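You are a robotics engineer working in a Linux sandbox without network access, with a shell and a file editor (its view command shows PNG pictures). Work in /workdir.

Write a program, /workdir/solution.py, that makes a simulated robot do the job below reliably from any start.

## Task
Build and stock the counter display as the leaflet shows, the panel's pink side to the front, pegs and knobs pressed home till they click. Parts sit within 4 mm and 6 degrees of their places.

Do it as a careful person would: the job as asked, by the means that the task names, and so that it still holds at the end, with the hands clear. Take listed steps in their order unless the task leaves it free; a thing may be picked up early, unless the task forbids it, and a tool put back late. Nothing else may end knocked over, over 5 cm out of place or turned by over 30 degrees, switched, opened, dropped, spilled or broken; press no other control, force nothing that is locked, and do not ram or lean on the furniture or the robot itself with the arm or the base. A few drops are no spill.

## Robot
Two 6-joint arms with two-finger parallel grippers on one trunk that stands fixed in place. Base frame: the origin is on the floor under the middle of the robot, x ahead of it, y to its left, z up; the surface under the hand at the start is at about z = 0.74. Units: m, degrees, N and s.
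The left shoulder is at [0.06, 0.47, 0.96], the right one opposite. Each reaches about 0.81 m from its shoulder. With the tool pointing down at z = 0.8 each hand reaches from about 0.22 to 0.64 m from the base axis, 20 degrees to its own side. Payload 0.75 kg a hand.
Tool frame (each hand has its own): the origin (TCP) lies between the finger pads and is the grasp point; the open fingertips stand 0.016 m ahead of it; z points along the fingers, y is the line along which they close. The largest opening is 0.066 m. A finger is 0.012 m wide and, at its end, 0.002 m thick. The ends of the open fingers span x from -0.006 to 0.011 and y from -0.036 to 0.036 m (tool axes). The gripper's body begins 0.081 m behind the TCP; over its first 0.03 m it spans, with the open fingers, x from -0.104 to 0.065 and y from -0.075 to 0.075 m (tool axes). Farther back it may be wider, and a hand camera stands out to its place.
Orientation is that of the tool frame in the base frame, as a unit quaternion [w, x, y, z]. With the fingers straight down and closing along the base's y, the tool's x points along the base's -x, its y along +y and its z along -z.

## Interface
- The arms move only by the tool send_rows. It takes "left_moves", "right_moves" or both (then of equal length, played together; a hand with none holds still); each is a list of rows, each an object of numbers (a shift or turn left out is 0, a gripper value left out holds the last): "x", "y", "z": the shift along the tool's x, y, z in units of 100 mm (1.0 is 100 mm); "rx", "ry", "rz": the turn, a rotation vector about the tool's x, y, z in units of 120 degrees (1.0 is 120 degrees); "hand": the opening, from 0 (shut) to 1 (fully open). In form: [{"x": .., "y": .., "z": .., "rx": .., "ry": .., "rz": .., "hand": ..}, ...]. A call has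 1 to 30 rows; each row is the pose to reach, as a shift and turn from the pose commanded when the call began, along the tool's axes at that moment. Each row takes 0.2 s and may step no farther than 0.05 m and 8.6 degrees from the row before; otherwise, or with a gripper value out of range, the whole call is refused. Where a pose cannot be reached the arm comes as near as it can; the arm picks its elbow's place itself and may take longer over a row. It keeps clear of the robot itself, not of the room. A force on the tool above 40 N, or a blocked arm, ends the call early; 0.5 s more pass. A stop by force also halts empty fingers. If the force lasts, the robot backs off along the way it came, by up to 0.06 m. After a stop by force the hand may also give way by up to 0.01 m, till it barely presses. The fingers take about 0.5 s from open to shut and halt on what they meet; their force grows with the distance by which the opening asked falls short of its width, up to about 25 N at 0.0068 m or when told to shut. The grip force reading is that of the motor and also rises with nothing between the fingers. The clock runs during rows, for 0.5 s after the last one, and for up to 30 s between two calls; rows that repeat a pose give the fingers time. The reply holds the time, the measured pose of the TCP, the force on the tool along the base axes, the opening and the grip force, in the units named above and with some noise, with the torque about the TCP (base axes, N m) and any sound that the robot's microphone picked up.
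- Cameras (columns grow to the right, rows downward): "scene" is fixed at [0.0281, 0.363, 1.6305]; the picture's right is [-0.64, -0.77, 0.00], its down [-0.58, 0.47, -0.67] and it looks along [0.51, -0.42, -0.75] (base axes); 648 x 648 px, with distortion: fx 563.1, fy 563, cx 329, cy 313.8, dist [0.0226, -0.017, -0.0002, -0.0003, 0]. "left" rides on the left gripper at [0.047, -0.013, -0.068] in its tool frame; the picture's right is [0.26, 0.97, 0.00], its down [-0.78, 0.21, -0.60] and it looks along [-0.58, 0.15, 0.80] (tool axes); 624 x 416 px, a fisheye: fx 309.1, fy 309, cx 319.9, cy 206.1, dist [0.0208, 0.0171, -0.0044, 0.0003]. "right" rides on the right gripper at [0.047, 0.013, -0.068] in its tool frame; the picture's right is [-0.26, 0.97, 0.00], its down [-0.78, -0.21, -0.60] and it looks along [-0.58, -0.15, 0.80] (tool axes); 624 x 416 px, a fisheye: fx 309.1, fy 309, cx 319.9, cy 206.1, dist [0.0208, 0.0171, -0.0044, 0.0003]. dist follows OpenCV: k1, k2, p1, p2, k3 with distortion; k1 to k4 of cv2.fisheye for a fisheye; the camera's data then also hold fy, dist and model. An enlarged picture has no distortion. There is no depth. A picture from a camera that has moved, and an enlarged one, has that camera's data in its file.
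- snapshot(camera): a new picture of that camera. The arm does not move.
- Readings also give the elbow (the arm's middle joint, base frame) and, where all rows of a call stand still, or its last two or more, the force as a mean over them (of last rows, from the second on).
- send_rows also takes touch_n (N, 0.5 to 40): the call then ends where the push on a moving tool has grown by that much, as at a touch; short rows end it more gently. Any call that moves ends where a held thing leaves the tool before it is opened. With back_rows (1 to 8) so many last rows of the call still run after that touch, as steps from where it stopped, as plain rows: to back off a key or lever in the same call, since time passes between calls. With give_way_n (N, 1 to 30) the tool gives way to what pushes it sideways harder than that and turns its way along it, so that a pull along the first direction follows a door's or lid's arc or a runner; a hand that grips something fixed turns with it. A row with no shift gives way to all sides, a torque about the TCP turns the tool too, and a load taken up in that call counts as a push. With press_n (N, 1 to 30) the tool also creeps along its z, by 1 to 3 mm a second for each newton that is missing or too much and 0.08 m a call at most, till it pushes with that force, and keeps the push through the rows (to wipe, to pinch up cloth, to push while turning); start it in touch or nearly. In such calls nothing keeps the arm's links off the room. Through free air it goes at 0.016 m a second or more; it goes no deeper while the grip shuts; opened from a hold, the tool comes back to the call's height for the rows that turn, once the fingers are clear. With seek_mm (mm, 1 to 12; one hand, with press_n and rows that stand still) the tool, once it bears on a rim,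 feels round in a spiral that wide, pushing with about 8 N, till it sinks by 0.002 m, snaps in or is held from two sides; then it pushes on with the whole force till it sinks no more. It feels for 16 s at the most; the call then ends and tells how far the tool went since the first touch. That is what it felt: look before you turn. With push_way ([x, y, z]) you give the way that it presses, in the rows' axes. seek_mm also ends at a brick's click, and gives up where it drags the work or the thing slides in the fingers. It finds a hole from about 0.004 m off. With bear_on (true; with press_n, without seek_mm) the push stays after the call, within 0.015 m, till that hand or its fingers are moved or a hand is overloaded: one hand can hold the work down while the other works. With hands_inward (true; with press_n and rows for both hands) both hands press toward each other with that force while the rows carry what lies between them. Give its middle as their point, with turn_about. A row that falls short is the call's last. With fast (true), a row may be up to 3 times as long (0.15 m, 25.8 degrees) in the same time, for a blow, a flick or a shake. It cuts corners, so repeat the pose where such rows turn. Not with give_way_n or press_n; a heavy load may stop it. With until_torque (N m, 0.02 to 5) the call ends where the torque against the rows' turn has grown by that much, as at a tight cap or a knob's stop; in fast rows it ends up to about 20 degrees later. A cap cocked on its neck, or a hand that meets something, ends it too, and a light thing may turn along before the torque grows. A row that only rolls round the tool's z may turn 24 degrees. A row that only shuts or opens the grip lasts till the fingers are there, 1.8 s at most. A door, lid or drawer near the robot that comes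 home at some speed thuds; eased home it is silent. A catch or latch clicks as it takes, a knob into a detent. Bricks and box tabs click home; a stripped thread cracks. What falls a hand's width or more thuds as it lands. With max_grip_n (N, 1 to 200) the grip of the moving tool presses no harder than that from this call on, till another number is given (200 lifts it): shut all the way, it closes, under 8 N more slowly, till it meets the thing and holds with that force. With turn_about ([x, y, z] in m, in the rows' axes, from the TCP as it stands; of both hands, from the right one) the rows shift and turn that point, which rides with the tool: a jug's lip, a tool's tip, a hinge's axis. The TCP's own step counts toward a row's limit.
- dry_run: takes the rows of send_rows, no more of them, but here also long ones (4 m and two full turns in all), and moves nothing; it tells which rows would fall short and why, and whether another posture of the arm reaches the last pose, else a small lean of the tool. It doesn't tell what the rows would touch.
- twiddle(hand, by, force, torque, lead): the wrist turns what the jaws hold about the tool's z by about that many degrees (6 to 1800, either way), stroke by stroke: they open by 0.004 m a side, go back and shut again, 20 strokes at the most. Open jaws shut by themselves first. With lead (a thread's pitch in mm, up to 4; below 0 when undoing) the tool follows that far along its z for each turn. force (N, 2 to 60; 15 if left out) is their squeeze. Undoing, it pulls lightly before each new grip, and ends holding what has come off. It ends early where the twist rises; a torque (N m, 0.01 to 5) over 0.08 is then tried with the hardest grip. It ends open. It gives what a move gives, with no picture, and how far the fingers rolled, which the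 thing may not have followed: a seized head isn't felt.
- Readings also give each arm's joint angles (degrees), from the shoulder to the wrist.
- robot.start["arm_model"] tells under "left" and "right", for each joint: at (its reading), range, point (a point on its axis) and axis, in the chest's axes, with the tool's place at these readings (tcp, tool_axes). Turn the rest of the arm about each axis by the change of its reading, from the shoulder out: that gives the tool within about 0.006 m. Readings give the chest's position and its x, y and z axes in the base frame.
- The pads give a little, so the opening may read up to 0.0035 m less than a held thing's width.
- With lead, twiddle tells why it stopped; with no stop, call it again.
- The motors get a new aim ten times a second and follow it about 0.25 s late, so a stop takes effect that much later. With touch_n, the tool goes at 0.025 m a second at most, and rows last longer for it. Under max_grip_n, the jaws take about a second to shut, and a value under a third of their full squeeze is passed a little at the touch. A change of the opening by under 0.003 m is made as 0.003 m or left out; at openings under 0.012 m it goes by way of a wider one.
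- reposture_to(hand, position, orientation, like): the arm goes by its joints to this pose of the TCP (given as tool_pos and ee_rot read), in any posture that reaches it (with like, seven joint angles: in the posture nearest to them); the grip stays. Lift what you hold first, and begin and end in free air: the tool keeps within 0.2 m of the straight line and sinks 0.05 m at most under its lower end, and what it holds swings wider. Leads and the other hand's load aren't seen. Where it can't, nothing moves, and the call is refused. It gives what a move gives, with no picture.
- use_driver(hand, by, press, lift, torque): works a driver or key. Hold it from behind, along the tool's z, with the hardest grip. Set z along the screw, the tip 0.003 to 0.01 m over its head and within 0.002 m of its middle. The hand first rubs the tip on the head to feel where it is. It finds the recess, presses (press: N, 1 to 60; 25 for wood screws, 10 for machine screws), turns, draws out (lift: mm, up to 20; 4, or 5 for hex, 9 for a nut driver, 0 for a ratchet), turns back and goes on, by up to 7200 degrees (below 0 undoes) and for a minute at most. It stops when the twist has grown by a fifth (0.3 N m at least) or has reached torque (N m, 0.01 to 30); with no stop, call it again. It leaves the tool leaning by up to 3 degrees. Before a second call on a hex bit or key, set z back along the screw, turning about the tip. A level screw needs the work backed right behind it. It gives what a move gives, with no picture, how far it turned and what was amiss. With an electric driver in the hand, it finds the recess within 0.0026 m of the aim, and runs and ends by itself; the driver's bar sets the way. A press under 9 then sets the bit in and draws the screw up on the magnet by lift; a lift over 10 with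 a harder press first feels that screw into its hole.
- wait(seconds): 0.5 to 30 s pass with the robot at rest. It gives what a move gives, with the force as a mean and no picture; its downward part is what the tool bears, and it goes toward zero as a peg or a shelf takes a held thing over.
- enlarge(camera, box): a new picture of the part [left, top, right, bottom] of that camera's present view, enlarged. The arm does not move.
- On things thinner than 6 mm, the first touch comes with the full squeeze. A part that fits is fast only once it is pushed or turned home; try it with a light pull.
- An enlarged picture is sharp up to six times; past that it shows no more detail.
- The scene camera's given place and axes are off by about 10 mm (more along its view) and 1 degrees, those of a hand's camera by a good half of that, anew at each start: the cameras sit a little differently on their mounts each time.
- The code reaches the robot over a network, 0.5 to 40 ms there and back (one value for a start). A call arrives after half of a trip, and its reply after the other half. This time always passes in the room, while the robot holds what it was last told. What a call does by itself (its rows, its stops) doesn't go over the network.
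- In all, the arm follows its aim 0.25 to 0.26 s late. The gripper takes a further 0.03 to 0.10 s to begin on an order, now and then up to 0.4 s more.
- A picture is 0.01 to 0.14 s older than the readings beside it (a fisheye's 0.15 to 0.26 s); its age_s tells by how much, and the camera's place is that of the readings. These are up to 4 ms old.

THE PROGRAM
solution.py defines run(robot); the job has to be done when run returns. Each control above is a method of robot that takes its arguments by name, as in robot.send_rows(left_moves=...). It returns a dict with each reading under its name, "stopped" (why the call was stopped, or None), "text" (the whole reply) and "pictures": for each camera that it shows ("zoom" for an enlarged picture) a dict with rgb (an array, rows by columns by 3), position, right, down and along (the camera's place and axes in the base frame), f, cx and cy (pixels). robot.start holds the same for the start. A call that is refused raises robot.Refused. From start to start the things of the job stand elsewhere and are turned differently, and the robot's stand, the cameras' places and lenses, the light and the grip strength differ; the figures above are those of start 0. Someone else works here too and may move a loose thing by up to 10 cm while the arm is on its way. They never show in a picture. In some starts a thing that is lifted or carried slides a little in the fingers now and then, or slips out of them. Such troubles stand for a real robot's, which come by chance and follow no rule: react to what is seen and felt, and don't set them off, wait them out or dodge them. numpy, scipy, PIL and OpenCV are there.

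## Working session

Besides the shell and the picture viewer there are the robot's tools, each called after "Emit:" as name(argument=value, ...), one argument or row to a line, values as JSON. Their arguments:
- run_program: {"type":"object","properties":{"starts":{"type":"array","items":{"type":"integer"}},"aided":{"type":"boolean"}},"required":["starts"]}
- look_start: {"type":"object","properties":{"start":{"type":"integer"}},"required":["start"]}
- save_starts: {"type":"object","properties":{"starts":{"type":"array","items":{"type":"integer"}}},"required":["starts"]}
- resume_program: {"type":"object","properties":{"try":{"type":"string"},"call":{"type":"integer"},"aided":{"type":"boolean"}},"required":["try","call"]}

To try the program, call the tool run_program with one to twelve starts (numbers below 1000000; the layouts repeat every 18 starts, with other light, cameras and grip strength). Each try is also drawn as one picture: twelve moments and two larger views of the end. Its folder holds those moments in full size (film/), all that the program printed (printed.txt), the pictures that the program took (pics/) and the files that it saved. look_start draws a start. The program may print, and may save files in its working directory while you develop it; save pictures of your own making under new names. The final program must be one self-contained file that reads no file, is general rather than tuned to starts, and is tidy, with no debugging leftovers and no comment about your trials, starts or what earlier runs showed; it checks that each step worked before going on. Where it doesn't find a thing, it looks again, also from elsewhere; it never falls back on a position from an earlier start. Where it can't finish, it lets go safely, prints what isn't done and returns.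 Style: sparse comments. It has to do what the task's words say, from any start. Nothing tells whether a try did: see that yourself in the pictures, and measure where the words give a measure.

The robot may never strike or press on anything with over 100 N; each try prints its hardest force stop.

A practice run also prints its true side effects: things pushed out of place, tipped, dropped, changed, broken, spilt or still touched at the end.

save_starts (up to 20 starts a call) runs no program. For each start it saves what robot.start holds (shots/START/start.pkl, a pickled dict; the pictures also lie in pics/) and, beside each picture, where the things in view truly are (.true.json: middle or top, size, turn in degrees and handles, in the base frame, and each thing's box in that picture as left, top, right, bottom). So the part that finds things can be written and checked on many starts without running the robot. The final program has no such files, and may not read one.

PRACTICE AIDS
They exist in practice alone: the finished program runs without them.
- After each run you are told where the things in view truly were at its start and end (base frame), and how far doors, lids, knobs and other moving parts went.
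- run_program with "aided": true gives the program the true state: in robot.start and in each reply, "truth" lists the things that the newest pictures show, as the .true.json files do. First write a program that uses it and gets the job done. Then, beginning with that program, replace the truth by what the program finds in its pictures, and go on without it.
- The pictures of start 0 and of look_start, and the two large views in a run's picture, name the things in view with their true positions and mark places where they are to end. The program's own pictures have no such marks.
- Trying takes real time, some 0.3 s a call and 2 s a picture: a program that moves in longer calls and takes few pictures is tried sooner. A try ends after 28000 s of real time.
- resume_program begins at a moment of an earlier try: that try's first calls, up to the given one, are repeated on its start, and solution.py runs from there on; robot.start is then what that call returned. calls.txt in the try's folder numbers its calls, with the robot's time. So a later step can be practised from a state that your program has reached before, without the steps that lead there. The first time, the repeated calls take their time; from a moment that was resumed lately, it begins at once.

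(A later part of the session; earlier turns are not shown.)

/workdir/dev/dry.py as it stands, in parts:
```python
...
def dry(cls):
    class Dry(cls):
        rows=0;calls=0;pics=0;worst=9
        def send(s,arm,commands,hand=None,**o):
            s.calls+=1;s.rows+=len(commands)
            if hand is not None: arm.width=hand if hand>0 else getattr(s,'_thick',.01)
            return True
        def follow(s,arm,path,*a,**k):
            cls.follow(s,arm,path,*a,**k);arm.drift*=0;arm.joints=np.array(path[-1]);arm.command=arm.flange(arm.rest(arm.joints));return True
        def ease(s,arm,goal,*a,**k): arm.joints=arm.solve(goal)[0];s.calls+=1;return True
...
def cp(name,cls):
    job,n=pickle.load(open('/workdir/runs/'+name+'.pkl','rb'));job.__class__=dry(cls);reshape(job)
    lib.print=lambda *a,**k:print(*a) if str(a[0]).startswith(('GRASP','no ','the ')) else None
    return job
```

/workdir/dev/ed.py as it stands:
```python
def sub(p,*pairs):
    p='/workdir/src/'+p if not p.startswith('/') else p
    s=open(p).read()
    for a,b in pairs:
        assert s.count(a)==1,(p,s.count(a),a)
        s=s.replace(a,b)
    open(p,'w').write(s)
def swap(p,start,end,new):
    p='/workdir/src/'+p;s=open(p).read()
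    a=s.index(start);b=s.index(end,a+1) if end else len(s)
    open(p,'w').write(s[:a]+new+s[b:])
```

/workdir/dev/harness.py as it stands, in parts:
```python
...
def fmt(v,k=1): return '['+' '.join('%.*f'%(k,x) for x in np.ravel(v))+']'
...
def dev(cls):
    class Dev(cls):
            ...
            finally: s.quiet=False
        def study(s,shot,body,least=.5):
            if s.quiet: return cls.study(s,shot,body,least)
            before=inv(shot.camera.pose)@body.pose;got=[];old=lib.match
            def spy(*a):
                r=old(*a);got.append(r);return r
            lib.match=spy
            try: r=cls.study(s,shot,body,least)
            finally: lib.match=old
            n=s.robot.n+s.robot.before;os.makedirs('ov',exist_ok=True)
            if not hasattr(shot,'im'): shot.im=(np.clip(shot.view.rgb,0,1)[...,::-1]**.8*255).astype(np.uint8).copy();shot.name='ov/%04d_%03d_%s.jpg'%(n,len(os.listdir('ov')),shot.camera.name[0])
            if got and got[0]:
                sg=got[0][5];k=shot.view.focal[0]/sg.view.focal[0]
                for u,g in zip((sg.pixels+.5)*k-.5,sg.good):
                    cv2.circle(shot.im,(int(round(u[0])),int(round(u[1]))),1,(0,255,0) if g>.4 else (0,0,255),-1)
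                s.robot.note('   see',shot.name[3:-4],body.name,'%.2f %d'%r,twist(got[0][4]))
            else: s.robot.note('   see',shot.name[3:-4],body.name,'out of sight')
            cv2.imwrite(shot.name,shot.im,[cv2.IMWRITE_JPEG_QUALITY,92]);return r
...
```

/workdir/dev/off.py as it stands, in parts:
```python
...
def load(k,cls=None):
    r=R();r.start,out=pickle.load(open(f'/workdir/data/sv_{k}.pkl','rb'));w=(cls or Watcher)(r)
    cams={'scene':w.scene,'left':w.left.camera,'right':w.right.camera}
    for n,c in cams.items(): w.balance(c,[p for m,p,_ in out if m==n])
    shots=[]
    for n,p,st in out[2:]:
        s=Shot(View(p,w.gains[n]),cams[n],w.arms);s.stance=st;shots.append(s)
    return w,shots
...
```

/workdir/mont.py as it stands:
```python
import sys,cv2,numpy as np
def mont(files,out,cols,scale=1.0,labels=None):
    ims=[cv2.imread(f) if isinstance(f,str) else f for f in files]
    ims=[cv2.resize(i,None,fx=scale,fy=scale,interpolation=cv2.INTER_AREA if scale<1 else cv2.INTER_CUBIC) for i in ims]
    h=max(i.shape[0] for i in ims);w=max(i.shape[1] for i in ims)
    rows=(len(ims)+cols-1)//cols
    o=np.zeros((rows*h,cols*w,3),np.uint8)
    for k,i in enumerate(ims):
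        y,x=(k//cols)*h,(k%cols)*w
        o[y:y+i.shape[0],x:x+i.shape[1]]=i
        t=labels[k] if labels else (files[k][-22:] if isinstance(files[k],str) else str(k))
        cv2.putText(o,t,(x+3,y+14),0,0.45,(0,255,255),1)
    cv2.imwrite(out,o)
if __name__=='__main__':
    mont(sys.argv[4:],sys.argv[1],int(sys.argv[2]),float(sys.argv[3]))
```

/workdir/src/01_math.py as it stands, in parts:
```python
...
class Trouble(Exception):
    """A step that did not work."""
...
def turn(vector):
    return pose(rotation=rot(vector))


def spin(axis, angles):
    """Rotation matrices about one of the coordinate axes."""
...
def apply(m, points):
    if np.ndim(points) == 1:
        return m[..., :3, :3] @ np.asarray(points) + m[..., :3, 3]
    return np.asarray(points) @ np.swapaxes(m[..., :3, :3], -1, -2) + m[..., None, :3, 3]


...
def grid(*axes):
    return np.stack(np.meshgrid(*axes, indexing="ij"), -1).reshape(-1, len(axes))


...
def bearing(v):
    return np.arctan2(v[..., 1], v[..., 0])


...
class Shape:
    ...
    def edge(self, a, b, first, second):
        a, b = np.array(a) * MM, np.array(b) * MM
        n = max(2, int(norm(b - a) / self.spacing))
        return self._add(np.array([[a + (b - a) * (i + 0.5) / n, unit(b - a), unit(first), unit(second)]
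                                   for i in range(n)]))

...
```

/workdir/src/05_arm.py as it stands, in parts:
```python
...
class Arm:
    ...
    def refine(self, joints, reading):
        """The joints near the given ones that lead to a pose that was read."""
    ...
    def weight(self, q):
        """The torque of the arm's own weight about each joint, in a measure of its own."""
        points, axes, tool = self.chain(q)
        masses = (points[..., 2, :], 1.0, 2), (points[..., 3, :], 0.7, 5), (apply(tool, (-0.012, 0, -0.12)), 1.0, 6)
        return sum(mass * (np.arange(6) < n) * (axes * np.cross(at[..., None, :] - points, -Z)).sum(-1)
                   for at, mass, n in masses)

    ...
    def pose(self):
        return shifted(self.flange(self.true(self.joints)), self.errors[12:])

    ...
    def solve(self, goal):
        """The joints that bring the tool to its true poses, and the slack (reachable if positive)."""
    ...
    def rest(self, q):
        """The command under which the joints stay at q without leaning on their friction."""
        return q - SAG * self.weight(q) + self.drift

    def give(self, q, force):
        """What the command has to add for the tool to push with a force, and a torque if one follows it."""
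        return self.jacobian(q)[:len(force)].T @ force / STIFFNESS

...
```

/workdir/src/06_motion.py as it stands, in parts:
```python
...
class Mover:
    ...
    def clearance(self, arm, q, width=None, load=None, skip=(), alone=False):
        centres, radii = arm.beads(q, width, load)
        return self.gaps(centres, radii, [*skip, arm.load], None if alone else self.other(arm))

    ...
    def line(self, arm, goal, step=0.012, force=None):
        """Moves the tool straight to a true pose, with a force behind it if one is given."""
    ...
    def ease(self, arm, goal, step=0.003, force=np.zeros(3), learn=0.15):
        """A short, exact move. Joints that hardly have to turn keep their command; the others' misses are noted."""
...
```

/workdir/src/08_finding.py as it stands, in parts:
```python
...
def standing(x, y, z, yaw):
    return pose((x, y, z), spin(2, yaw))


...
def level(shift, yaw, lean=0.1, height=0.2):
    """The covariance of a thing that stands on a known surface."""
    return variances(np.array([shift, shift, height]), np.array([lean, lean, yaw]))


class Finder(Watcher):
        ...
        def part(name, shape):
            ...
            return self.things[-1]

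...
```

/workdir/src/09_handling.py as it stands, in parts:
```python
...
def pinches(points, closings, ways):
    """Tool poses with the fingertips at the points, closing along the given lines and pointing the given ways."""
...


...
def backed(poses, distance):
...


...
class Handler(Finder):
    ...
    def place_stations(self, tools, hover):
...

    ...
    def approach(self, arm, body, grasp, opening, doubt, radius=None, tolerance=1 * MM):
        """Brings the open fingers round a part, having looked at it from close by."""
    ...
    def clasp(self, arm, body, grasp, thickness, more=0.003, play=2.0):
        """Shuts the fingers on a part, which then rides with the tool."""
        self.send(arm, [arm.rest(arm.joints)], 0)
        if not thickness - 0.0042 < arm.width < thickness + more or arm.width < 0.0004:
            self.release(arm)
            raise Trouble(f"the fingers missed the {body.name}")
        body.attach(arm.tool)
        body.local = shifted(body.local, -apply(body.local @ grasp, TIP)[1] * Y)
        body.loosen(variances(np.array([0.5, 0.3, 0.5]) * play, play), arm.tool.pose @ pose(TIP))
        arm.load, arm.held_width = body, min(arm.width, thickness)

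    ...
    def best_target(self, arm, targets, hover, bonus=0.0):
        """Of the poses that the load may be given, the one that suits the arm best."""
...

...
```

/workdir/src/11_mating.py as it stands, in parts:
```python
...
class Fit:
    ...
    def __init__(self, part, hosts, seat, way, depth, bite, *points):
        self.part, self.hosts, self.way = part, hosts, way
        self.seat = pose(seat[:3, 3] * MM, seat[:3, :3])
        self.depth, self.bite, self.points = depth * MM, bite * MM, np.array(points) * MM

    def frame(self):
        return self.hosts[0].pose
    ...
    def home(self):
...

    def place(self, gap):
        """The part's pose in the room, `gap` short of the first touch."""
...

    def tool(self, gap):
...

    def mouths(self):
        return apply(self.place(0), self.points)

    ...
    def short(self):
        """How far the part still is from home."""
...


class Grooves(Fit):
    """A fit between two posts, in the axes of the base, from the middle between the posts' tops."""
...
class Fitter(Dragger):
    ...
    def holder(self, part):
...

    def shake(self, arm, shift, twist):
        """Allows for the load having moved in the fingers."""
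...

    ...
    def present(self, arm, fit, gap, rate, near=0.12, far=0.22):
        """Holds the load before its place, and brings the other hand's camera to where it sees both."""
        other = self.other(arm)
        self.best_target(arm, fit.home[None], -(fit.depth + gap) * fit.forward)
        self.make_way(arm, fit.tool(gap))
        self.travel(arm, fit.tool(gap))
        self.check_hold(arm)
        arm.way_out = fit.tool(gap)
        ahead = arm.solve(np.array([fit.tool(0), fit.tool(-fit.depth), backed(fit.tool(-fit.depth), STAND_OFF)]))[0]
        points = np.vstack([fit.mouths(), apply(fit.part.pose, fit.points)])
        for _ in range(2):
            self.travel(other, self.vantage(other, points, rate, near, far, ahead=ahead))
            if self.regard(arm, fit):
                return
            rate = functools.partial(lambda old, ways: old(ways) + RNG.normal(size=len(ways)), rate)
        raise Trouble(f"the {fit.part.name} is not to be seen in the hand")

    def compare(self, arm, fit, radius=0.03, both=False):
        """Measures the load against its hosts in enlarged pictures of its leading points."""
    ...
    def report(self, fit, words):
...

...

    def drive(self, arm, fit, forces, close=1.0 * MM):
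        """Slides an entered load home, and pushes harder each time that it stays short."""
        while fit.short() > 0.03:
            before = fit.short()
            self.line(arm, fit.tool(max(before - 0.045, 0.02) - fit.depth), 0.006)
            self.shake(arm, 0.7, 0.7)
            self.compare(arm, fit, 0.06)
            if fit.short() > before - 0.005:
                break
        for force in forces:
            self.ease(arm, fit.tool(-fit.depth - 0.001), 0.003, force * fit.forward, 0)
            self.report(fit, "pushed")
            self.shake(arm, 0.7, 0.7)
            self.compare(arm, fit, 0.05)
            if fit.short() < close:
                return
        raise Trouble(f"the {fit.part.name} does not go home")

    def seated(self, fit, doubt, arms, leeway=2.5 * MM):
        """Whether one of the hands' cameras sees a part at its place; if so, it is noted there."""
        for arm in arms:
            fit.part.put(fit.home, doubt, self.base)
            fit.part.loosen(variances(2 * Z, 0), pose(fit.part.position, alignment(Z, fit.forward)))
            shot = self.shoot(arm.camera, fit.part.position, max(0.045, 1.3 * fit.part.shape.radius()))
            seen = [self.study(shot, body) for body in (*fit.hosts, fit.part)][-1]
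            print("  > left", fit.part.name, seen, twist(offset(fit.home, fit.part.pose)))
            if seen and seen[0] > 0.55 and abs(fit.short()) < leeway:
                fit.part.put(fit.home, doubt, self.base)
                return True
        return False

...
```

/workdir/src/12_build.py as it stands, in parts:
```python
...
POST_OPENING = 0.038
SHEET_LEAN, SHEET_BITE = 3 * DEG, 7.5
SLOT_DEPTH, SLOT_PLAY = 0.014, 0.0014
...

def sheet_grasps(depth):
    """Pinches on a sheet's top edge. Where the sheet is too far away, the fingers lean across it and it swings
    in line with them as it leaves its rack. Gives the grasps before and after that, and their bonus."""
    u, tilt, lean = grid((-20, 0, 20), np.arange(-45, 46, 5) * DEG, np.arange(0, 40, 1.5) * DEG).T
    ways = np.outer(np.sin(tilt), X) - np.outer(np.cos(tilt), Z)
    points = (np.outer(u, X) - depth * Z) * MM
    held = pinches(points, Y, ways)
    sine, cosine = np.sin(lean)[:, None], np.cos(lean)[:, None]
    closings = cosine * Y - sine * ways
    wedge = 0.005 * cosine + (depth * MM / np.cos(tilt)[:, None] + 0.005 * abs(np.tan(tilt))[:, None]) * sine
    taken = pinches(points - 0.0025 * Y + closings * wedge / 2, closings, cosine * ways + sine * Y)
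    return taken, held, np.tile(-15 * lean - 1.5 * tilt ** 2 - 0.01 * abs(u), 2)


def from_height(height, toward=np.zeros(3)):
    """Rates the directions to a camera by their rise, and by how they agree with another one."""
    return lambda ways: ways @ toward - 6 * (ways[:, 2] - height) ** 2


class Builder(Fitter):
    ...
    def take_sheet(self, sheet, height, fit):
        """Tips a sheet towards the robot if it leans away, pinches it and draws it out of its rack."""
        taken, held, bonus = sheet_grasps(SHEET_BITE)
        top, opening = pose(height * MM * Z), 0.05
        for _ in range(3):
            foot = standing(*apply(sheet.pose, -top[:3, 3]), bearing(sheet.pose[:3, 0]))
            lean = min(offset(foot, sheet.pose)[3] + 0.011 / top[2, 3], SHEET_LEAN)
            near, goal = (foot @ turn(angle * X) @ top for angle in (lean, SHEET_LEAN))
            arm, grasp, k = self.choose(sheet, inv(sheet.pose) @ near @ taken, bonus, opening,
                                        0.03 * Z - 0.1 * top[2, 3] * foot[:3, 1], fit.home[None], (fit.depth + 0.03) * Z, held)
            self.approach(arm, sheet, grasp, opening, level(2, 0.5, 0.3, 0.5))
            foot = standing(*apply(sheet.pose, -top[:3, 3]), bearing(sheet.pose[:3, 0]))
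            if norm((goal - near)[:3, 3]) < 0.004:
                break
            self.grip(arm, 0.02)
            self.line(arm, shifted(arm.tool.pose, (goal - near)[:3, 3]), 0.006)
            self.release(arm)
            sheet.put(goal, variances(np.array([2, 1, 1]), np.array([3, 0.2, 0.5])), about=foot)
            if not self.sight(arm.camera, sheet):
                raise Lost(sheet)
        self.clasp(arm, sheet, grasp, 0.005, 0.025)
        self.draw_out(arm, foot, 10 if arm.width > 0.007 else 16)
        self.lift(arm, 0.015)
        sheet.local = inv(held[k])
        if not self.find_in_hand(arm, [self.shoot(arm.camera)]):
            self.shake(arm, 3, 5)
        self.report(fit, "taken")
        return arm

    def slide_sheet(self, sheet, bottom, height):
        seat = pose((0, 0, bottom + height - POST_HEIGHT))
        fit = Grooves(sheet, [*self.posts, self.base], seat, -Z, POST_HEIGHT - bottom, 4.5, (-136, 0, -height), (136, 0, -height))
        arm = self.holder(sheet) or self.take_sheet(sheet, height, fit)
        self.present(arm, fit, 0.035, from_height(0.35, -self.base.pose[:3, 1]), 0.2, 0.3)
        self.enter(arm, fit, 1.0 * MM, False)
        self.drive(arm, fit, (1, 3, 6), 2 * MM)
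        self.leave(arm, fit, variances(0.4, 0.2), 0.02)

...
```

View /workdir/v/a.png

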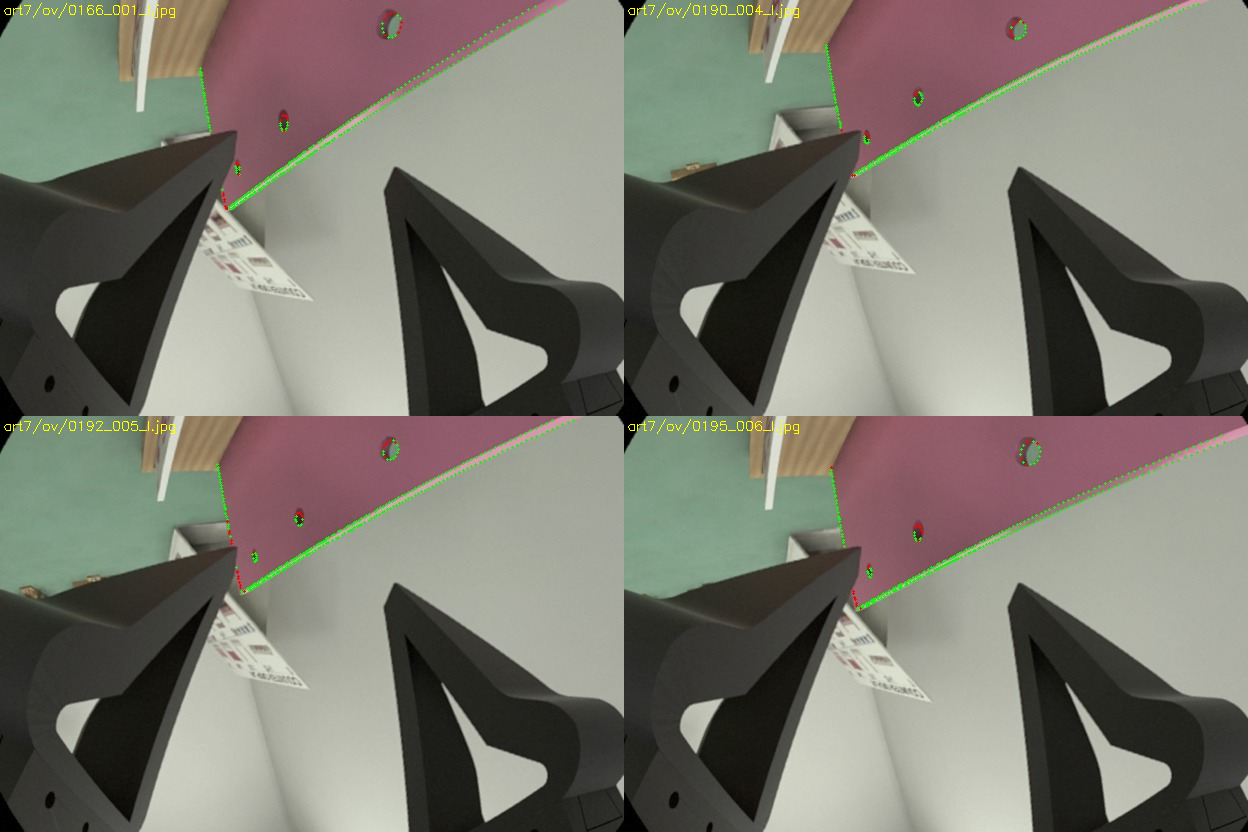

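```bash
cd /workdir/dev; cat > t5.py <<'E'
from dry import *
for name in ('042_start7/post2','042_start8/post2'):
  w=cp(name,Builder);a=w.left;s=w.panel;top=pose(.132*Z)
  foot=standing(*apply(s.pose,-top[:3,3]),bearing(s.pose[:3,0]));print(fmt(foot[:3,3],3),fmt(a.errors[12:]*1e3))
  fit=Grooves(s,[*w.posts,w.base],pose((0,0,132-185)),-Z,185,4.5,(-136,0,-132),(136,0,-132))
  near=foot@turn(3*DEG*X)@top
  for u in (-60,-40,-20,0,20):
    row=[]
    for tilt in (20,30,35,40,45,50,55):
      t=tilt*DEG;lean=np.arange(0,45,.5)*DEG;ways=np.tile(np.sin(t)*X-np.cos(t)*Z,(len(lean),1));pts=np.tile((u*X-9*Z)*MM,(len(lean),1))
      si,co=np.sin(lean)[:,None],np.cos(lean)[:,None];cl=co*Y-si*ways
      g=pinches(pts-.0025*Y+cl*.006,cl,co*ways+si*Y);h=pinches(pts[:1],Y,ways[:1])
      cell=''
      for k in (0,1):
        q,sl=a.solve(near@g[k*len(lean):(k+1)*len(lean)])
        ls=[lean[np.argmax((sl>0)&(q[:,2]>m*DEG))]/DEG if ((sl>0)&(q[:,2]>m*DEG)).any() else 99 for m in (22,33)]
        st=w.place_stations((fit.home@inv(np.eye(4))@h[k])[None],.215*Z);qq,s2=a.solve(st[0])
        cell+=' %2.0f/%2.0f%s'%(*ls,'*' if s2.min()>.02 and w.clearance(a,qq,.02,None,[s],True).min()>.002 else 's' if s2.min()<=.02 else ' ')
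      row.append(cell)
    print('%3d'%u,'|'.join(row))
E
python3 t5.py
```

```text
[0.751 0.202 0.742] [-0.9 2.7 0.2]
-60  28/30s 28/30s| 26/28  25/28 | 24/27  24/27 | 24/26  24/26 | 24/26  24/26 | 24/26  24/26 | 24/25  24/25 
-40  30/32s 29/32s| 27/30  26/29*| 26/28  26/28 | 25/28  24/27 | 24/26  24/26 | 24/26  24/26 | 25/26  25/26 
-20  32/34s 30/34s| 28/31  28/30 | 27/30  26/29 | 26/28  26/28 | 26/28  26/28 | 26/27  26/27 | 26/26  26/26 
  0  34/36s 32/36s| 30/33s 30/32s| 28/32* 28/30 | 28/30  27/30 | 27/29  26/28 | 26/28  26/28 | 27/28  27/28 
 20  36/39s 35/38s| 32/35s 32/34s| 30/34s 30/32s| 30/32* 29/32 | 28/30* 28/30 | 28/30  28/30 | 28/29  28/28 
[0.756 0.196 0.742] [-0.6 3.4 1.5]
-60  30/32s 29/32s| 27/30  26/29 | 26/28  26/28 | 26/28  26/28 | 25/28  25/27 | 26/27  26/26 | 26/26  26/26 
-40  32/34s 30/33s| 28/31  28/30*| 28/30  27/30 | 26/29  26/28 | 26/28  26/28 | 26/28  26/28 | 26/27  26/27 
-20  34/36s 32/35s| 30/32s 30/32 | 29/32  28/31 | 28/30  28/30 | 28/30  27/29 | 27/28  27/28 | 27/28  28/28 
  0  36/38s 34/38s| 32/35s 32/34s| 30/33s 30/32 | 30/32  29/32 | 28/31  28/30 | 28/30  28/30 | 28/30  28/29 
 20  38/42s 38/40s| 34/37s 34/36s| 32/36s 32/34s| 32/34* 31/34 | 30/32* 30/32 | 30/32  30/31 | 30/31  30/30 
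```

```bash
cd /workdir/dev; cat > /tmp/e.py <<'E'
from ed import *
swap('12_build.py','def sheet_grasps','def from_height','''def sheet_grasps(depth):
    """Pinches on a sheet's top edge. Where the sheet is too far away, the fingers lean across it and it swings
    in line with them as it leaves its rack. Gives the grasps before and after that, and their bonus."""
    u, tilt, swing = grid(np.arange(-36, 37, 12), np.arange(-40, 41, 4) * DEG, np.arange(0, 46, 1.5) * DEG).T
    held = pinches((np.outer(u, X) - depth * Z) * MM, Y, np.outer(np.sin(tilt), X) - np.outer(np.cos(tilt), Z))
    u, tilt, swing = np.tile([u, tilt, swing], 2)
    corner = depth + 5 * abs(np.sin(tilt))
    wedge = 5 * np.cos(swing) + corner * np.sin(swing)
    taken = pose(-(2.5 * Y + np.outer(corner, Z)) * MM, spin(0, swing)) @ pose((np.outer(wedge / 2, Y) + np.outer(corner, Z)) * MM) @ held
    return taken, held, -15 * swing - tilt ** 2 - 0.012 * abs(u)


''')
sub('12_build.py',('SHEET_LEAN, SHEET_BITE = 3 * DEG, 7.5','SHEET_LEAN, SHEET_BITE = 3.5 * DEG, 11'),
('self.approach(arm, sheet, grasp, opening, level(2, 0.5, 0.3, 0.5))','self.approach(arm, sheet, grasp, opening, level(2, 0.5, 0.3, 0.5), None, 1.8 * MM)'))
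sub('09_handling.py',('self.send(arm, [arm.rest(arm.joints)], 0)','self.send(arm, [arm.rest(arm.joints) + arm.give(arm.joints, -Z)], 0)'))
sub('/workdir/dev/harness.py',('        def study(s,shot,body,least=.5):','''        def send(s,arm,commands,hand=None,**o):
            import inspect
            q0,c0=arm.joints,arm.refine(arm.joints,arm.command);r=cls.send(s,arm,commands,hand,**o)
            with open('moves.pkl','ab') as f: pickle.dump((s.robot.n+s.robot.before,arm.side,[x.function for x in inspect.stack(0)[1:4]],q0,c0,np.array(commands),arm.joints,arm.weight(arm.joints),r,arm.load and arm.load.name,arm.drift,arm.stick),f)
            return r
        def study(s,shot,body,least=.5):'''))
E
PYTHONPATH=. python3 /tmp/e.py; cat > t4.py <<'E'
from dry import *
for k in (2,5,7,8,10,16):
    w=cp('042_start%d/post2'%k,Builder);w.draw_out=lambda *a:None;w.lift=lambda *a:None
    t0=time.time()
    try: w.slide_sheet(w.panel,0,132);w.slide_sheet(w.header,132,50);print('ok',time.time()-t0)
    except Trouble as e: print(e)
E
python3 t4.py
```

```text
GRASP panel left [-0.1 -5.6 -8.4] z [0.59 0.48 -0.65] x [-0.81 0.35 -0.48] -10.3
GRASP header left [-36.1 -0.3 -10.2] z [0.34 0.25 -0.91] x [0.94 -0.09 0.33] -3.93
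ok 4.557522535324097
GRASP panel left [0.4 -3.2 -8.2] z [0.59 0.48 -0.65] x [-0.81 0.35 -0.47] -10.16
GRASP header left [-36.0 -1.2 -10.2] z [0.41 0.26 -0.88] x [0.91 -0.11 0.39] -4.0
ok 6.2298195362091064
GRASP panel left [-0.1 -3.7 -8.0] z [0.59 0.50 -0.64] x [-0.81 0.36 -0.46] -10.57
GRASP header left [-35.9 -0.5 -9.9] z [0.41 0.27 -0.87] x [0.91 -0.12 0.39] -4.41
ok 4.911107063293457
GRASP panel left [0.1 -3.1 -7.9] z [0.59 0.51 -0.63] x [-0.81 0.37 -0.45] -12.66
no way to set the panel down
GRASP panel left [0.1 -3.2 -8.3] z [0.59 0.46 -0.66] x [-0.81 0.34 -0.48] -10.69
GRASP header left [-36.0 -1.2 -10.2] z [0.41 0.26 -0.88] x [0.91 -0.12 0.39] -3.98
ok 3.2037622928619385
GRASP panel left [0.2 -3.2 -8.5] z [0.59 0.45 -0.68] x [-0.81 0.32 -0.49] -11.67
no way to set the panel down
```

```bash
cd /workdir/dev; cat > t5.py <<'E'
from dry import *
for name in ('042_start8/post2','042_start16/post2'):
  w=cp(name,Builder);a=w.left;s=w.panel
  fit=Grooves(s,[*w.posts,w.base],pose((0,0,132-185)),-Z,185,4.5,(-136,0,-132),(136,0,-132))
  for k in (0,1):
   for tilt in (20,24,28,32,36,40):
    row=[]
    for u in (-36,-24,-12,0,12):
      t=tilt*DEG;h=pinches(np.array([(u*X-11*Z)*MM]),Y,np.array([np.sin(t)*X-np.cos(t)*Z]))
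      st=w.place_stations((fit.home@h[k])[None],.22*Z);qq,s2=a.solve(st[0])
      row.append('%5.2f %3.0f'%(s2.min(),1e3*w.clearance(a,qq,.02,None,[s],True).min()))
    print(k,tilt,' | '.join(row),fmt(qq[0]/DEG,0),fmt(qq[1]/DEG,0))
E
python3 t5.py
```

```text
0 20 -0.43   1 | -0.56  13 | -0.68  17 | -0.81  29 | -0.94  35 [50 45 12 13 109 -32] [50 45 50 13 72 -40]
0 24 -0.24  -4 | -0.36   8 | -0.48  11 | -0.61  23 | -0.74  28 [49 45 12 16 106 -32] [49 42 57 17 66 -44]
0 28 -0.04  -8 | -0.16   1 | -0.28   6 | -0.41  18 | -0.53  21 [48 45 12 18 103 -32] [48 40 62 21 61 -47]
0 32  0.15  -9 |  0.04  -6 | -0.08   0 | -0.20  12 | -0.33  13 [47 45 12 21 100 -33] [47 38 67 26 56 -52]
0 36  0.35  -9 |  0.24  -9 |  0.12  -4 |  0.00   4 | -0.12   6 [46 45 12 24 97 -33] [46 37 71 32 51 -58]
0 40  0.55  -9 |  0.44  -9 |  0.32  -8 |  0.20  -4 |  0.08   1 [45 37 29 27 86 -38] [45 35 75 39 48 -64]
1 20 -0.34   1 | -0.46  -0 | -0.59  -5 | -0.71   1 | -0.84   1 [49 45 12 13 110 148] [49 44 54 14 70 139]
1 24 -0.15   1 | -0.27  -7 | -0.39  -8 | -0.51  -8 | -0.64  -8 [48 45 12 16 107 148] [48 41 59 17 65 135]
1 28  0.05  -3 | -0.07  -8 | -0.19 -14 | -0.31 -16 | -0.43 -16 [47 45 12 18 104 147] [47 39 65 22 59 131]
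1 32  0.22  -3 |  0.13 -10 |  0.02 -16 | -0.11 -16 | -0.23 -16 [46 45 12 21 100 147] [46 37 69 27 55 127]
1 36  0.33  -5 |  0.31 -12 |  0.22 -16 |  0.10 -16 | -0.02 -16 [45 43 17 24 95 145] [45 36 73 33 51 121]
1 40  0.43 -14 |  0.42 -11 |  0.40 -17 |  0.30 -16 |  0.18 -16 [44 34 35 27 83 140] [44 35 77 40 47 114]
0 20 -0.45   1 | -0.57  13 | -0.69  17 | -0.81  29 | -0.94  35 [51 46 11 11 108 -37] [51 46 50 12 70 -46]
0 24 -0.26  -4 | -0.38   8 | -0.49  11 | -0.62  23 | -0.74  28 [50 46 11 14 105 -37] [50 43 56 15 64 -50]
0 28 -0.07  -8 | -0.18   1 | -0.30   6 | -0.42  18 | -0.54  21 [49 46 11 17 102 -38] [49 41 61 20 59 -53]
0 32  0.12  -9 |  0.01  -6 | -0.10   0 | -0.22  12 | -0.34  13 [48 46 11 20 99 -38] [48 39 66 25 55 -58]
0 36  0.32  -9 |  0.21  -9 |  0.09  -4 | -0.02   4 | -0.14   6 [47 46 11 22 96 -39] [47 38 70 31 51 -64]
0 40  0.51  -9 |  0.40  -9 |  0.29  -8 |  0.18  -4 |  0.06   1 [46 39 27 25 85 -43] [46 37 74 37 47 -70]
1 20 -0.36   1 | -0.48  -0 | -0.60  -5 | -0.72   1 | -0.85   1 [51 46 11 11 108 142] [51 44 53 12 69 133]
1 24 -0.17   1 | -0.29  -7 | -0.40  -8 | -0.53  -8 | -0.65  -8 [50 46 11 14 105 142] [50 42 59 16 63 130]
1 28  0.02  -3 | -0.09  -8 | -0.21 -14 | -0.33 -16 | -0.45 -16 [49 46 11 17 102 142] [49 40 64 20 58 126]
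1 32  0.21  -3 |  0.10 -10 | -0.01 -16 | -0.13 -16 | -0.25 -16 [48 46 11 20 99 141] [48 38 68 25 54 121]
1 36  0.34  -5 |  0.30 -12 |  0.18 -16 |  0.07 -16 | -0.05 -16 [47 46 11 23 96 141] [47 37 72 31 50 115]
1 40  0.44 -14 |  0.43 -11 |  0.38 -17 |  0.27 -16 |  0.15 -16 [46 36 33 26 83 135] [46 36 76 38 47 109]
```

```bash
cd /workdir/dev; cat > /tmp/e.py <<'E'
from ed import *
sub('11_mating.py',
('''        self.depth, self.bite, self.points = depth * MM, bite * MM, np.array(points) * MM
''','''        self.depth, self.bite, self.points = depth * MM, bite * MM, np.array(points) * MM
        self.spare = 0.0  # how far short of home the part may be let go, to slide the rest by itself
'''),
('''    def mouths(self):''','''    def span(self, gap):
        """The pose at which the part is let go, and the shift from there to `gap` short of the first touch."""
        return self.place(self.spare - self.depth)[None], (self.spare - self.depth - gap) * self.forward

    def mouths(self):'''),
('self.best_target(arm, fit.home[None], -(fit.depth + gap) * fit.forward)','self.best_target(arm, *fit.span(gap))'),
('''ahead = arm.solve(np.array([fit.tool(0), fit.tool(-fit.depth), backed(fit.tool(-fit.depth), STAND_OFF)]))[0]''',
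 '''end = fit.tool(fit.spare - fit.depth)
        ahead = arm.solve(np.array([fit.tool(0), end, backed(end, STAND_OFF)]))[0]'''))
swap('11_mating.py','    def drive(','    def seated','''    def drive(self, arm, fit, forces, close=1.0 * MM):
        """Slides an entered load home, and pushes harder each time that it stays short."""
        while fit.short() > fit.spare + 0.03:
            before = fit.short()
            self.line(arm, fit.tool(max(before - 0.045, fit.spare + 0.02) - fit.depth), 0.006)
            self.shake(arm, 0.7, 0.7)
            self.compare(arm, fit, 0.06)
            if fit.short() > before - 0.005:
                break
        spares = np.arange(0, fit.spare + 1e-6, 0.002)
        joints = arm.solve(np.array([fit.tool(spare - fit.depth) for spare in spares]))[0]
        spare = spares[np.argmax(np.r_[self.clearance(arm, joints[:-1], 0.02, alone=True) > 0.005, True])] if fit.spare else 0
        for force in forces:
            self.ease(arm, fit.tool(spare - fit.depth - 0.001), 0.003, force * fit.forward, 0)
            self.report(fit, "pushed")
            self.shake(arm, 0.7, 0.7)
            self.compare(arm, fit, 0.05)
            if fit.short() < spare + close:
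                return
        raise Trouble(f"the {fit.part.name} does not go home")

''')
sub('12_build.py',('fit.home[None], (fit.depth + 0.03) * Z, held)','*fit.span(0.04), held)'),
('''        arm = self.holder(sheet) or self.take_sheet(sheet, height, fit)
        self.present(arm, fit, 0.035,''','''        fit.spare = 0.012 * (sheet is self.panel)
        arm = self.holder(sheet) or self.take_sheet(sheet, height, fit)
        fit.spare *= 2.5
        self.present(arm, fit, 0.026,'''),('np.arange(-40, 41, 4)','np.arange(-44, 45, 4)'))
E
PYTHONPATH=. python3 /tmp/e.py; python3 t4.py
```

```text
GRASP panel left [-0.1 -5.7 -8.4] z [0.64 0.45 -0.62] x [-0.77 0.38 -0.52] -10.07
GRASP header left [-36.1 -0.3 -10.2] z [0.34 0.25 -0.91] x [0.94 -0.09 0.33] -3.93
ok 4.284563302993774
GRASP panel left [-35.6 -2.9 -8.5] z [0.47 0.47 -0.75] x [0.88 -0.25 0.40] -10.13
GRASP header left [-36.0 -1.2 -10.2] z [0.41 0.26 -0.88] x [0.91 -0.11 0.39] -4.01
ok 10.475111246109009
GRASP panel left [-36.1 -3.3 -8.5] z [0.47 0.49 -0.74] x [0.88 -0.26 0.39] -10.28
GRASP header left [-35.9 -0.5 -9.9] z [0.41 0.27 -0.87] x [0.91 -0.12 0.39] -4.41
ok 4.854929208755493
GRASP panel left [-35.9 -2.9 -8.1] z [0.53 0.50 -0.68] x [0.85 -0.31 0.43] -11.52
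GRASP header left [-36.1 -0.9 -10.0] z [0.41 0.30 -0.86] x [0.91 -0.13 0.39] -4.82
ok 3.755530595779419
GRASP panel left [-35.9 -3.0 -8.6] z [0.53 0.45 -0.72] x [0.85 -0.28 0.45] -10.38
GRASP header left [-36.0 -1.2 -10.2] z [0.41 0.26 -0.88] x [0.91 -0.12 0.39] -3.98
ok 3.6223511695861816
GRASP panel left [-35.8 -3.0 -8.7] z [0.53 0.43 -0.73] x [0.85 -0.27 0.46] -10.2
GRASP header left [-36.0 -0.2 -10.2] z [0.41 0.21 -0.89] x [-0.91 0.09 -0.40] -3.59
ok 4.46831202507019
```

Emit:
resume_program(
  try="042_start7",
  call=159,
  aided=true,
)

```text
start 7: the program ran to its end; ended at 371 s after 70 calls; force stops 1, the hardest at 40 N; side effects: none; picture: runs/044_start7/film.png
truly, at the start (base frame, m): display base middle [0.593, -0.125, 0.757], turned -93.0 degrees; grooved post middle [0.555, 0.28, 0.854], turned -180.0 degrees; grooved post middle [0.555, 0.21, 0.854], turned -180.0 degrees; pink peg panel middle [0.746, 0.2, 0.81], turned -90.0 degrees; header sign middle [0.695, 0.2, 0.769], turned -90.0 degrees; red hair tie card middle [0.625, -0.442, 0.784], turned -90.0 degrees; yellow hair tie card middle [0.565, -0.358, 0.784], turned -90.0 degrees; blue hair tie card middle [0.625, -0.358, 0.784], turned -90.0 degrees; purple hair tie card middle [0.565, -0.442, 0.784], turned -90.0 degrees; black elastics tub middle [0.414, -0.186, 0.761], turned -135.0 degrees; orange elastics tub middle [0.426, -0.077, 0.761], turned 47.0 degrees; green elastics tub middle [0.57, 0.105, 0.761], turned 68.0 degrees; pink post knob middle [0.457, 0.251, 0.76], turned -91.0 degrees; pink post knob middle [0.457, 0.197, 0.76], turned -93.0 degrees; display peg middle [0.466, -0.331, 0.761], turned -90.0 degrees; display peg middle [0.466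, -0.377, 0.761], turned -90.0 degrees
truly, at the end (base frame, m): display base middle [0.358, -0.014, 0.757], turned -88.0 degrees; grooved post middle [0.402, 0.129, 0.858], turned -88.0 degrees; grooved post middle [0.411, -0.154, 0.858], turned 93.0 degrees; pink peg panel middle [0.755, 0.198, 0.81], turned -90.0 degrees; header sign middle [0.695, 0.2, 0.769], turned -90.0 degrees; red hair tie card middle [0.625, -0.442, 0.784], turned -90.0 degrees; yellow hair tie card middle [0.565, -0.358, 0.784], turned -90.0 degrees; blue hair tie card middle [0.625, -0.358, 0.784], turned -90.0 degrees; purple hair tie card middle [0.565, -0.442, 0.784], turned -90.0 degrees; black elastics tub middle [0.382, -0.342, 0.761], turned -165.0 degrees; orange elastics tub middle [0.26, -0.266, 0.761], turned 16.0 degrees; green elastics tub middle [0.377, 0.237, 0.761], turned 98.0 degrees; pink post knob middle [0.457, 0.251, 0.76], turned -91.0 degrees; pink post knob middle [0.457, 0.197, 0.76], turned -93.0 degrees; display peg middle [0.466, -0.331, 0.761], turned -90.0 degrees; display peg middle [0.466, -0.377, 0.761], turned -90.0 degrees
FAILED panel lib.Trouble: the fingers missed the panel
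```

```bash
cd /workdir; ./lg 044 | grep -v "see \|^#" | cut -c1-160 | head -90
```

```text
STEP panel t=279.9
GRASP panel left [-36.1 -3.3 -8.5] z [0.47 0.49 -0.74] x [0.88 -0.26 0.39] -10.28
  > pull 2.0 3.6 5.0 [-3.8 0.1 0.0] 0.0094 [[[0.743, 0.2, 0.81], -90.0, 96, [0.744, 0.876]]]
  > pull 2.6 3.6 5.7 [-4.4 -0.3 0.2] 0.009 [[[0.743, 0.2, 0.81], -90.0, 97, [0.744, 0.876]]]
  > pull 3.2 3.6 5.7 [-4.2 -0.2 0.4] 0.009 [[[0.743, 0.2, 0.81], -90.0, 96, [0.744, 0.876]]]
  > pull 3.8 3.6 5.7 [-4.0 -0.1 0.3] 0.009 [[[0.743, 0.2, 0.81], -90.0, 96, [0.744, 0.876]]]
  > pull 4.5 3.6 5.7 [-4.2 -0.1 0.5] 0.009 [[[0.743, 0.2, 0.81], -90.0, 96, [0.744, 0.876]]]
  > pull 5.1 3.6 5.7 [-4.3 -0.0 1.9] 0.0086 [[[0.743, 0.2, 0.81], -90.0, 96, [0.744, 0.876]]]
  > pull 5.7 3.6 5.7 [-4.4 -0.2 2.4] 0.0082 [[[0.743, 0.2, 0.81], -90.0, 96, [0.744, 0.876]]]
  > pull 6.3 3.6 5.7 [-3.6 -2.1 10.3] 0.007 [[[0.744, 0.199, 0.815], -90.0, 95, [0.745, 0.884]]]
  > pull 6.9 3.6 7.2 [-2.0 -1.0 29.2] 0.0 [[[0.755, 0.198, 0.81], -90.0, 84, [0.744, 0.876]]]
the panel is not where it was
GRASP panel left [-37.1 -9.6 -8.2] z [0.48 0.63 -0.62] x [0.88 -0.33 0.34] -12.62
GRASP panel left [-36.5 -9.5 -8.2] z [0.47 0.61 -0.64] x [0.88 -0.33 0.34] -12.3
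GRASP panel left [-36.1 -9.6 -8.1] z [0.47 0.61 -0.64] x [0.88 -0.32 0.34] -12.24
the fingers missed the panel
Traceback (most recent call last):
  File "/workdir/dev/harness.py", line 83, in steps
    try: job.persist(f,*a)
         ~~~~~~~~~~~^^^^^^
  File "/workdir/src/12_build.py", line 141, in persist
    raise trouble
  File "/workdir/src/12_build.py", line 137, in persist
    return step(*parts)
  File "/workdir/src/12_build.py", line 109, in slide_sheet
    arm = self.holder(sheet) or self.take_sheet(sheet, height, fit)
                                ~~~~~~~~~~~~~~~^^^^^^^^^^^^^^^^^^^^
  File "/workdir/src/12_build.py", line 96, in take_sheet
    self.clasp(arm, sheet, grasp, 0.005, 0.025)
    ~~~~~~~~~~^^^^^^^^^^^^^^^^^^^^^^^^^^^^^^^^^
  File "/workdir/src/09_handling.py", line 114, in clasp
    raise Trouble(f"the fingers missed the {body.name}")
lib.Trouble: the fingers missed the panel
```

```bash
cd /workdir; ./lg 044 | cut -c1-160 | head -100; python3 mont.py v/a.png 2 1 runs/044*/ov/016[6-9]* runs/044*/ov/020*
```

```text
STEP panel t=279.9
GRASP panel left [-36.1 -3.3 -8.5] z [0.47 0.49 -0.74] x [0.88 -0.26 0.39] -10.28
#160 {'right': 27} [0.2697, -0.4537, 1.0688] F[5.4, 2.3, 5.7] w0.0437 g0.0
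#161 reposture_to {'hand': 'left'} [0.3662, 0.1427, 0.8446] F[0.7, -3.2, -2.5] w0.0382 g0.0
#162 {'left': 28} [0.3486, -0.0065, 0.9909] F[-7.7, 15.0, -3.2] w0.0499 g0.1
#163 {'left': 20} [0.7172, 0.2737, 0.9158] F[-21.8, 2.8, -2.4] w0.0499 g0.1
   see 0164_000_l panel 0.94 252 [1.3 -0.3 2.5][0.2 0.3 0.0]
#165 {'left': 6} [0.7285, 0.2624, 0.8944] F[-29.7, 5.8, -0.4] w0.0499 g0.0
   see 0166_001_l panel 0.94 253 [0.3 -1.5 0.2][0.4 -0.1 0.0]
#167 {'left': 6} [0.7376, 0.2517, 0.8805] F[-5.4, 1.5, 3.5] w0.0499 g0.1
#168 {'left': 1} [0.7376, 0.2515, 0.8808] F[10.3, -1.6, 1.9] w0.0097 g32.6
#169 {'left': 3} [0.7339, 0.2516, 0.8808] F[39.7, -6.4, -5.0] w0.0094 g33.2
  > pull 2.0 3.6 5.0 [-3.8 0.1 0.0] 0.0094 [[[0.743, 0.2, 0.81], -90.0, 96, [0.744, 0.876]]]
#171 {'left': 3} [0.7333, 0.2512, 0.881] F[-18.3, 3.8, 0.1] w0.009 g33.3  stopped in row 3 (left hand): the force on the tool passed its limit at 40 N 
  > pull 2.6 3.6 5.7 [-4.4 -0.3 0.2] 0.009 [[[0.743, 0.2, 0.81], -90.0, 97, [0.744, 0.876]]]
#173 {'left': 3} [0.7335, 0.2513, 0.8812] F[22.2, -5.3, -5.5] w0.009 g33.0 
  > pull 3.2 3.6 5.7 [-4.2 -0.2 0.4] 0.009 [[[0.743, 0.2, 0.81], -90.0, 96, [0.744, 0.876]]]
#175 {'left': 3} [0.7337, 0.2514, 0.8811] F[6.6, -0.3, -6.1] w0.009 g32.6 
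  > pull 3.8 3.6 5.7 [-4.0 -0.1 0.3] 0.009 [[[0.743, 0.2, 0.81], -90.0, 96, [0.744, 0.876]]]
#177 {'left': 3} [0.7336, 0.2515, 0.8812] F[38.0, -7.4, -4.5] w0.009 g32.9 
  > pull 4.5 3.6 5.7 [-4.2 -0.1 0.5] 0.009 [[[0.743, 0.2, 0.81], -90.0, 96, [0.744, 0.876]]]
#179 {'left': 3} [0.7334, 0.2515, 0.8826] F[-8.7, 2.2, -9.9] w0.0086 g33.2 
  > pull 5.1 3.6 5.7 [-4.3 -0.0 1.9] 0.0086 [[[0.743, 0.2, 0.81], -90.0, 96, [0.744, 0.876]]]
#181 {'left': 3} [0.7333, 0.2514, 0.8831] F[30.4, -4.8, -7.4] w0.0082 g32.8 
  > pull 5.7 3.6 5.7 [-4.4 -0.2 2.4] 0.0082 [[[0.743, 0.2, 0.81], -90.0, 96, [0.744, 0.876]]]
#183 {'left': 3} [0.7341, 0.2495, 0.891] F[13.7, -4.3, -8.3] w0.007 g32.8 
  > pull 6.3 3.6 5.7 [-3.6 -2.1 10.3] 0.007 [[[0.744, 0.199, 0.815], -90.0, 95, [0.745, 0.884]]]
#185 {'left': 4} [0.7357, 0.2507, 0.9099] F[-26.4, 4.1, -1.7] w0.0 g23.4  stopped in row 2 (left hand): the held thing left the tool; the commanded pose is now 
  > pull 6.9 3.6 7.2 [-2.0 -1.0 29.2] 0.0 [[[0.755, 0.198, 0.81], -90.0, 84, [0.744, 0.876]]]
the panel is not where it was
#187 {'right': 6} [0.2692, -0.4542, 1.0682] F[-1.7, 0.8, -3.1] w0.0437 g0.1 
#188 reposture_to {'hand': 'left'} [0.736, 0.2506, 0.9103] F[18.2, -4.2, -0.2] w0.0 g23.2 
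#189 {'left': 11} [0.6779, 0.2451, 0.8829] F[12.9, -2.1, 1.5] w0.0659 g0.1 
#191 {'left': 14} [0.6669, 0.1668, 0.8752] F[-0.4, -0.7, -1.7] w0.0659 g0.0 
#193 {'left': 17} [0.7213, 0.29, 0.8971] F[-21.3, 1.3, -3.2] w0.0659 g0.1 
GRASP panel left [-37.1 -9.6 -8.2] z [0.48 0.63 -0.62] x [0.88 -0.33 0.34] -12.62
#195 {'left': 13} [0.7244, 0.2711, 0.9122] F[4.8, 0.4, -1.2] w0.0499 g0.1 
   see 0196_002_l panel 0.93 253 [1.4 -2.0 1.1][-0.0 -0.1 -0.1]
#197 {'left': 6} [0.7347, 0.2606, 0.8963] F[-31.0, 5.8, 0.8] w0.0499 g0.1 
   see 0198_003_l panel 0.96 266 [-0.4 -0.2 0.6][0.4 -0.1 -0.2]
#199 {'left': 7} [0.7462, 0.2498, 0.8818] F[-26.8, 5.8, 0.6] w0.0499 g0.0 
#200 {'left': 1} [0.7471, 0.2495, 0.8835] F[-22.18, 4.89, 2.74] w0.0203 g0.5 
#201 {'left': 6} [0.7351, 0.2497, 0.8834] F[33.5, -5.9, -4.4] w0.0199 g0.0 
#202 {'left': 1} [0.735, 0.2492, 0.8838] F[28.01, -4.92, -3.99] w0.0499 g0.0 
#203 {'left': 8} [0.7106, 0.2695, 0.9162] F[27.8, -4.1, -4.1] w0.0499 g0.0 
   see 0204_004_l panel 0.92 261 [1.4 20.6 -0.1][-8.9 0.3 0.0]
GRASP panel left [-36.5 -9.5 -8.2] z [0.47 0.61 -0.64] x [0.88 -0.33 0.34] -12.3
#205 {'left': 6} [0.721, 0.2707, 0.9146] F[5.8, -0.7, 0.9] w0.0499 g0.0 
   see 0206_005_l panel 0.95 259 [0.3 0.7 0.7][-0.1 -0.0 -0.2]
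#207 {'left': 6} [0.7335, 0.2598, 0.8962] F[-30.2, 6.1, -0.1] w0.0499 g0.1 
   see 0208_006_l panel 0.94 259 [-0.0 -0.5 -0.3][-0.2 -0.1 -0.1]
#209 {'left': 7} [0.7455, 0.2488, 0.8794] F[-33.5, 7.8, 0.7] w0.0499 g0.0 
#210 {'left': 2} [0.7462, 0.248, 0.8812] F[-33.8, 6.9, 1.1] w0.0499 g0.1 
#211 {'left': 1} [0.7473, 0.2481, 0.8835] F[-25.39, 4.3, 2.26] w0.0203 g0.8 
#212 {'left': 6} [0.7386, 0.2476, 0.8823] F[36.4, -7.1, -3.6] w0.0199 g0.1 
#213 {'left': 1} [0.7384, 0.2472, 0.8823] F[35.96, -6.35, -3.43] w0.0499 g0.2 
#214 {'left': 8} [0.7153, 0.2683, 0.9129] F[30.3, -6.0, -2.5] w0.0499 g0.1 
   see 0215_007_l panel 0.93 255 [0.5 20.2 -0.7][-9.1 0.1 -0.2]
GRASP panel left [-36.1 -9.6 -8.1] z [0.47 0.61 -0.64] x [0.88 -0.32 0.34] -12.24
#216 reposture_to {'hand': 'left'} [0.7151, 0.2684, 0.9132] F[-15.3, 2.7, -3.6] w0.0499 g0.1 
#217 {'left': 6} [0.7206, 0.2703, 0.9148] F[-2.3, 1.0, -1.4] w0.0499 g0.0 
   see 0218_008_l panel 0.95 260 [0.3 -0.1 0.1][-0.3 -0.1 -0.2]
#219 {'left': 6} [0.7342, 0.2604, 0.8981] F[-23.8, 4.6, 0.3] w0.0499 g0.1 
   see 0220_009_l panel 0.94 264 [0.1 0.2 -0.0][-0.1 -0.1 -0.1]
#221 {'left': 7} [0.7455, 0.2495, 0.883] F[-33.7, 5.9, 1.2] w0.0499 g0.0 
#222 {'left': 1} [0.7465, 0.249, 0.884] F[-28.71, 5.73, 0.95] w0.0199 g0.1 
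#223 {'left': 6} [0.7372, 0.2502, 0.8827] F[36.3, -6.1, -3.9] w0.0199 g0.0 
#224 {'left': 1} [0.7371, 0.2505, 0.8828] F[27.05, -4.74, -5.02] w0.0499 g0.0 
#225 {'left': 8} [0.7141, 0.2713, 0.9144] F[30.0, -5.4, -2.9] w0.0499 g0.2 
   see 0226_010_l panel 0.95 255 [2.7 19.0 0.4][-8.9 0.2 0.0]
#227 {'left': 1} [0.7138, 0.2713, 0.9149] F[-19.1, 3.1, -3.1] w0.0 g25.8 
#228 {'left': 1} [0.7138, 0.2701, 0.9159] F[-7.99, 1.32, -0.74] w0.0499 g0.2 
#229 {'left': 8} [0.6888, 0.2908, 0.9481] F[25.1, -4.3, -2.5] w0.0499 g0.0 
the fingers missed the panel
Traceback (most recent call last):
  File "/workdir/dev/harness.py", line 83, in steps
    try: job.persist(f,*a)
         ~~~~~~~~~~~^^^^^^
  File "/workdir/src/12_build.py", line 141, in persist
    raise trouble
  File "/workdir/src/12_build.py", line 137, in persist
    return step(*parts)
  File "/workdir/src/12_build.py", line 109, in slide_sheet
    arm = self.holder(sheet) or self.take_sheet(sheet, height, fit)
                                ~~~~~~~~~~~~~~~^^^^^^^^^^^^^^^^^^^^
  File "/workdir/src/12_build.py", line 96, in take_sheet
    self.clasp(arm, sheet, grasp, 0.005, 0.025)
    ~~~~~~~~~~^^^^^^^^^^^^^^^^^^^^^^^^^^^^^^^^^
  File "/workdir/src/09_handling.py", line 114, in clasp
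    raise Trouble(f"the fingers missed the {body.name}")
lib.Trouble: the fingers missed the panel
```

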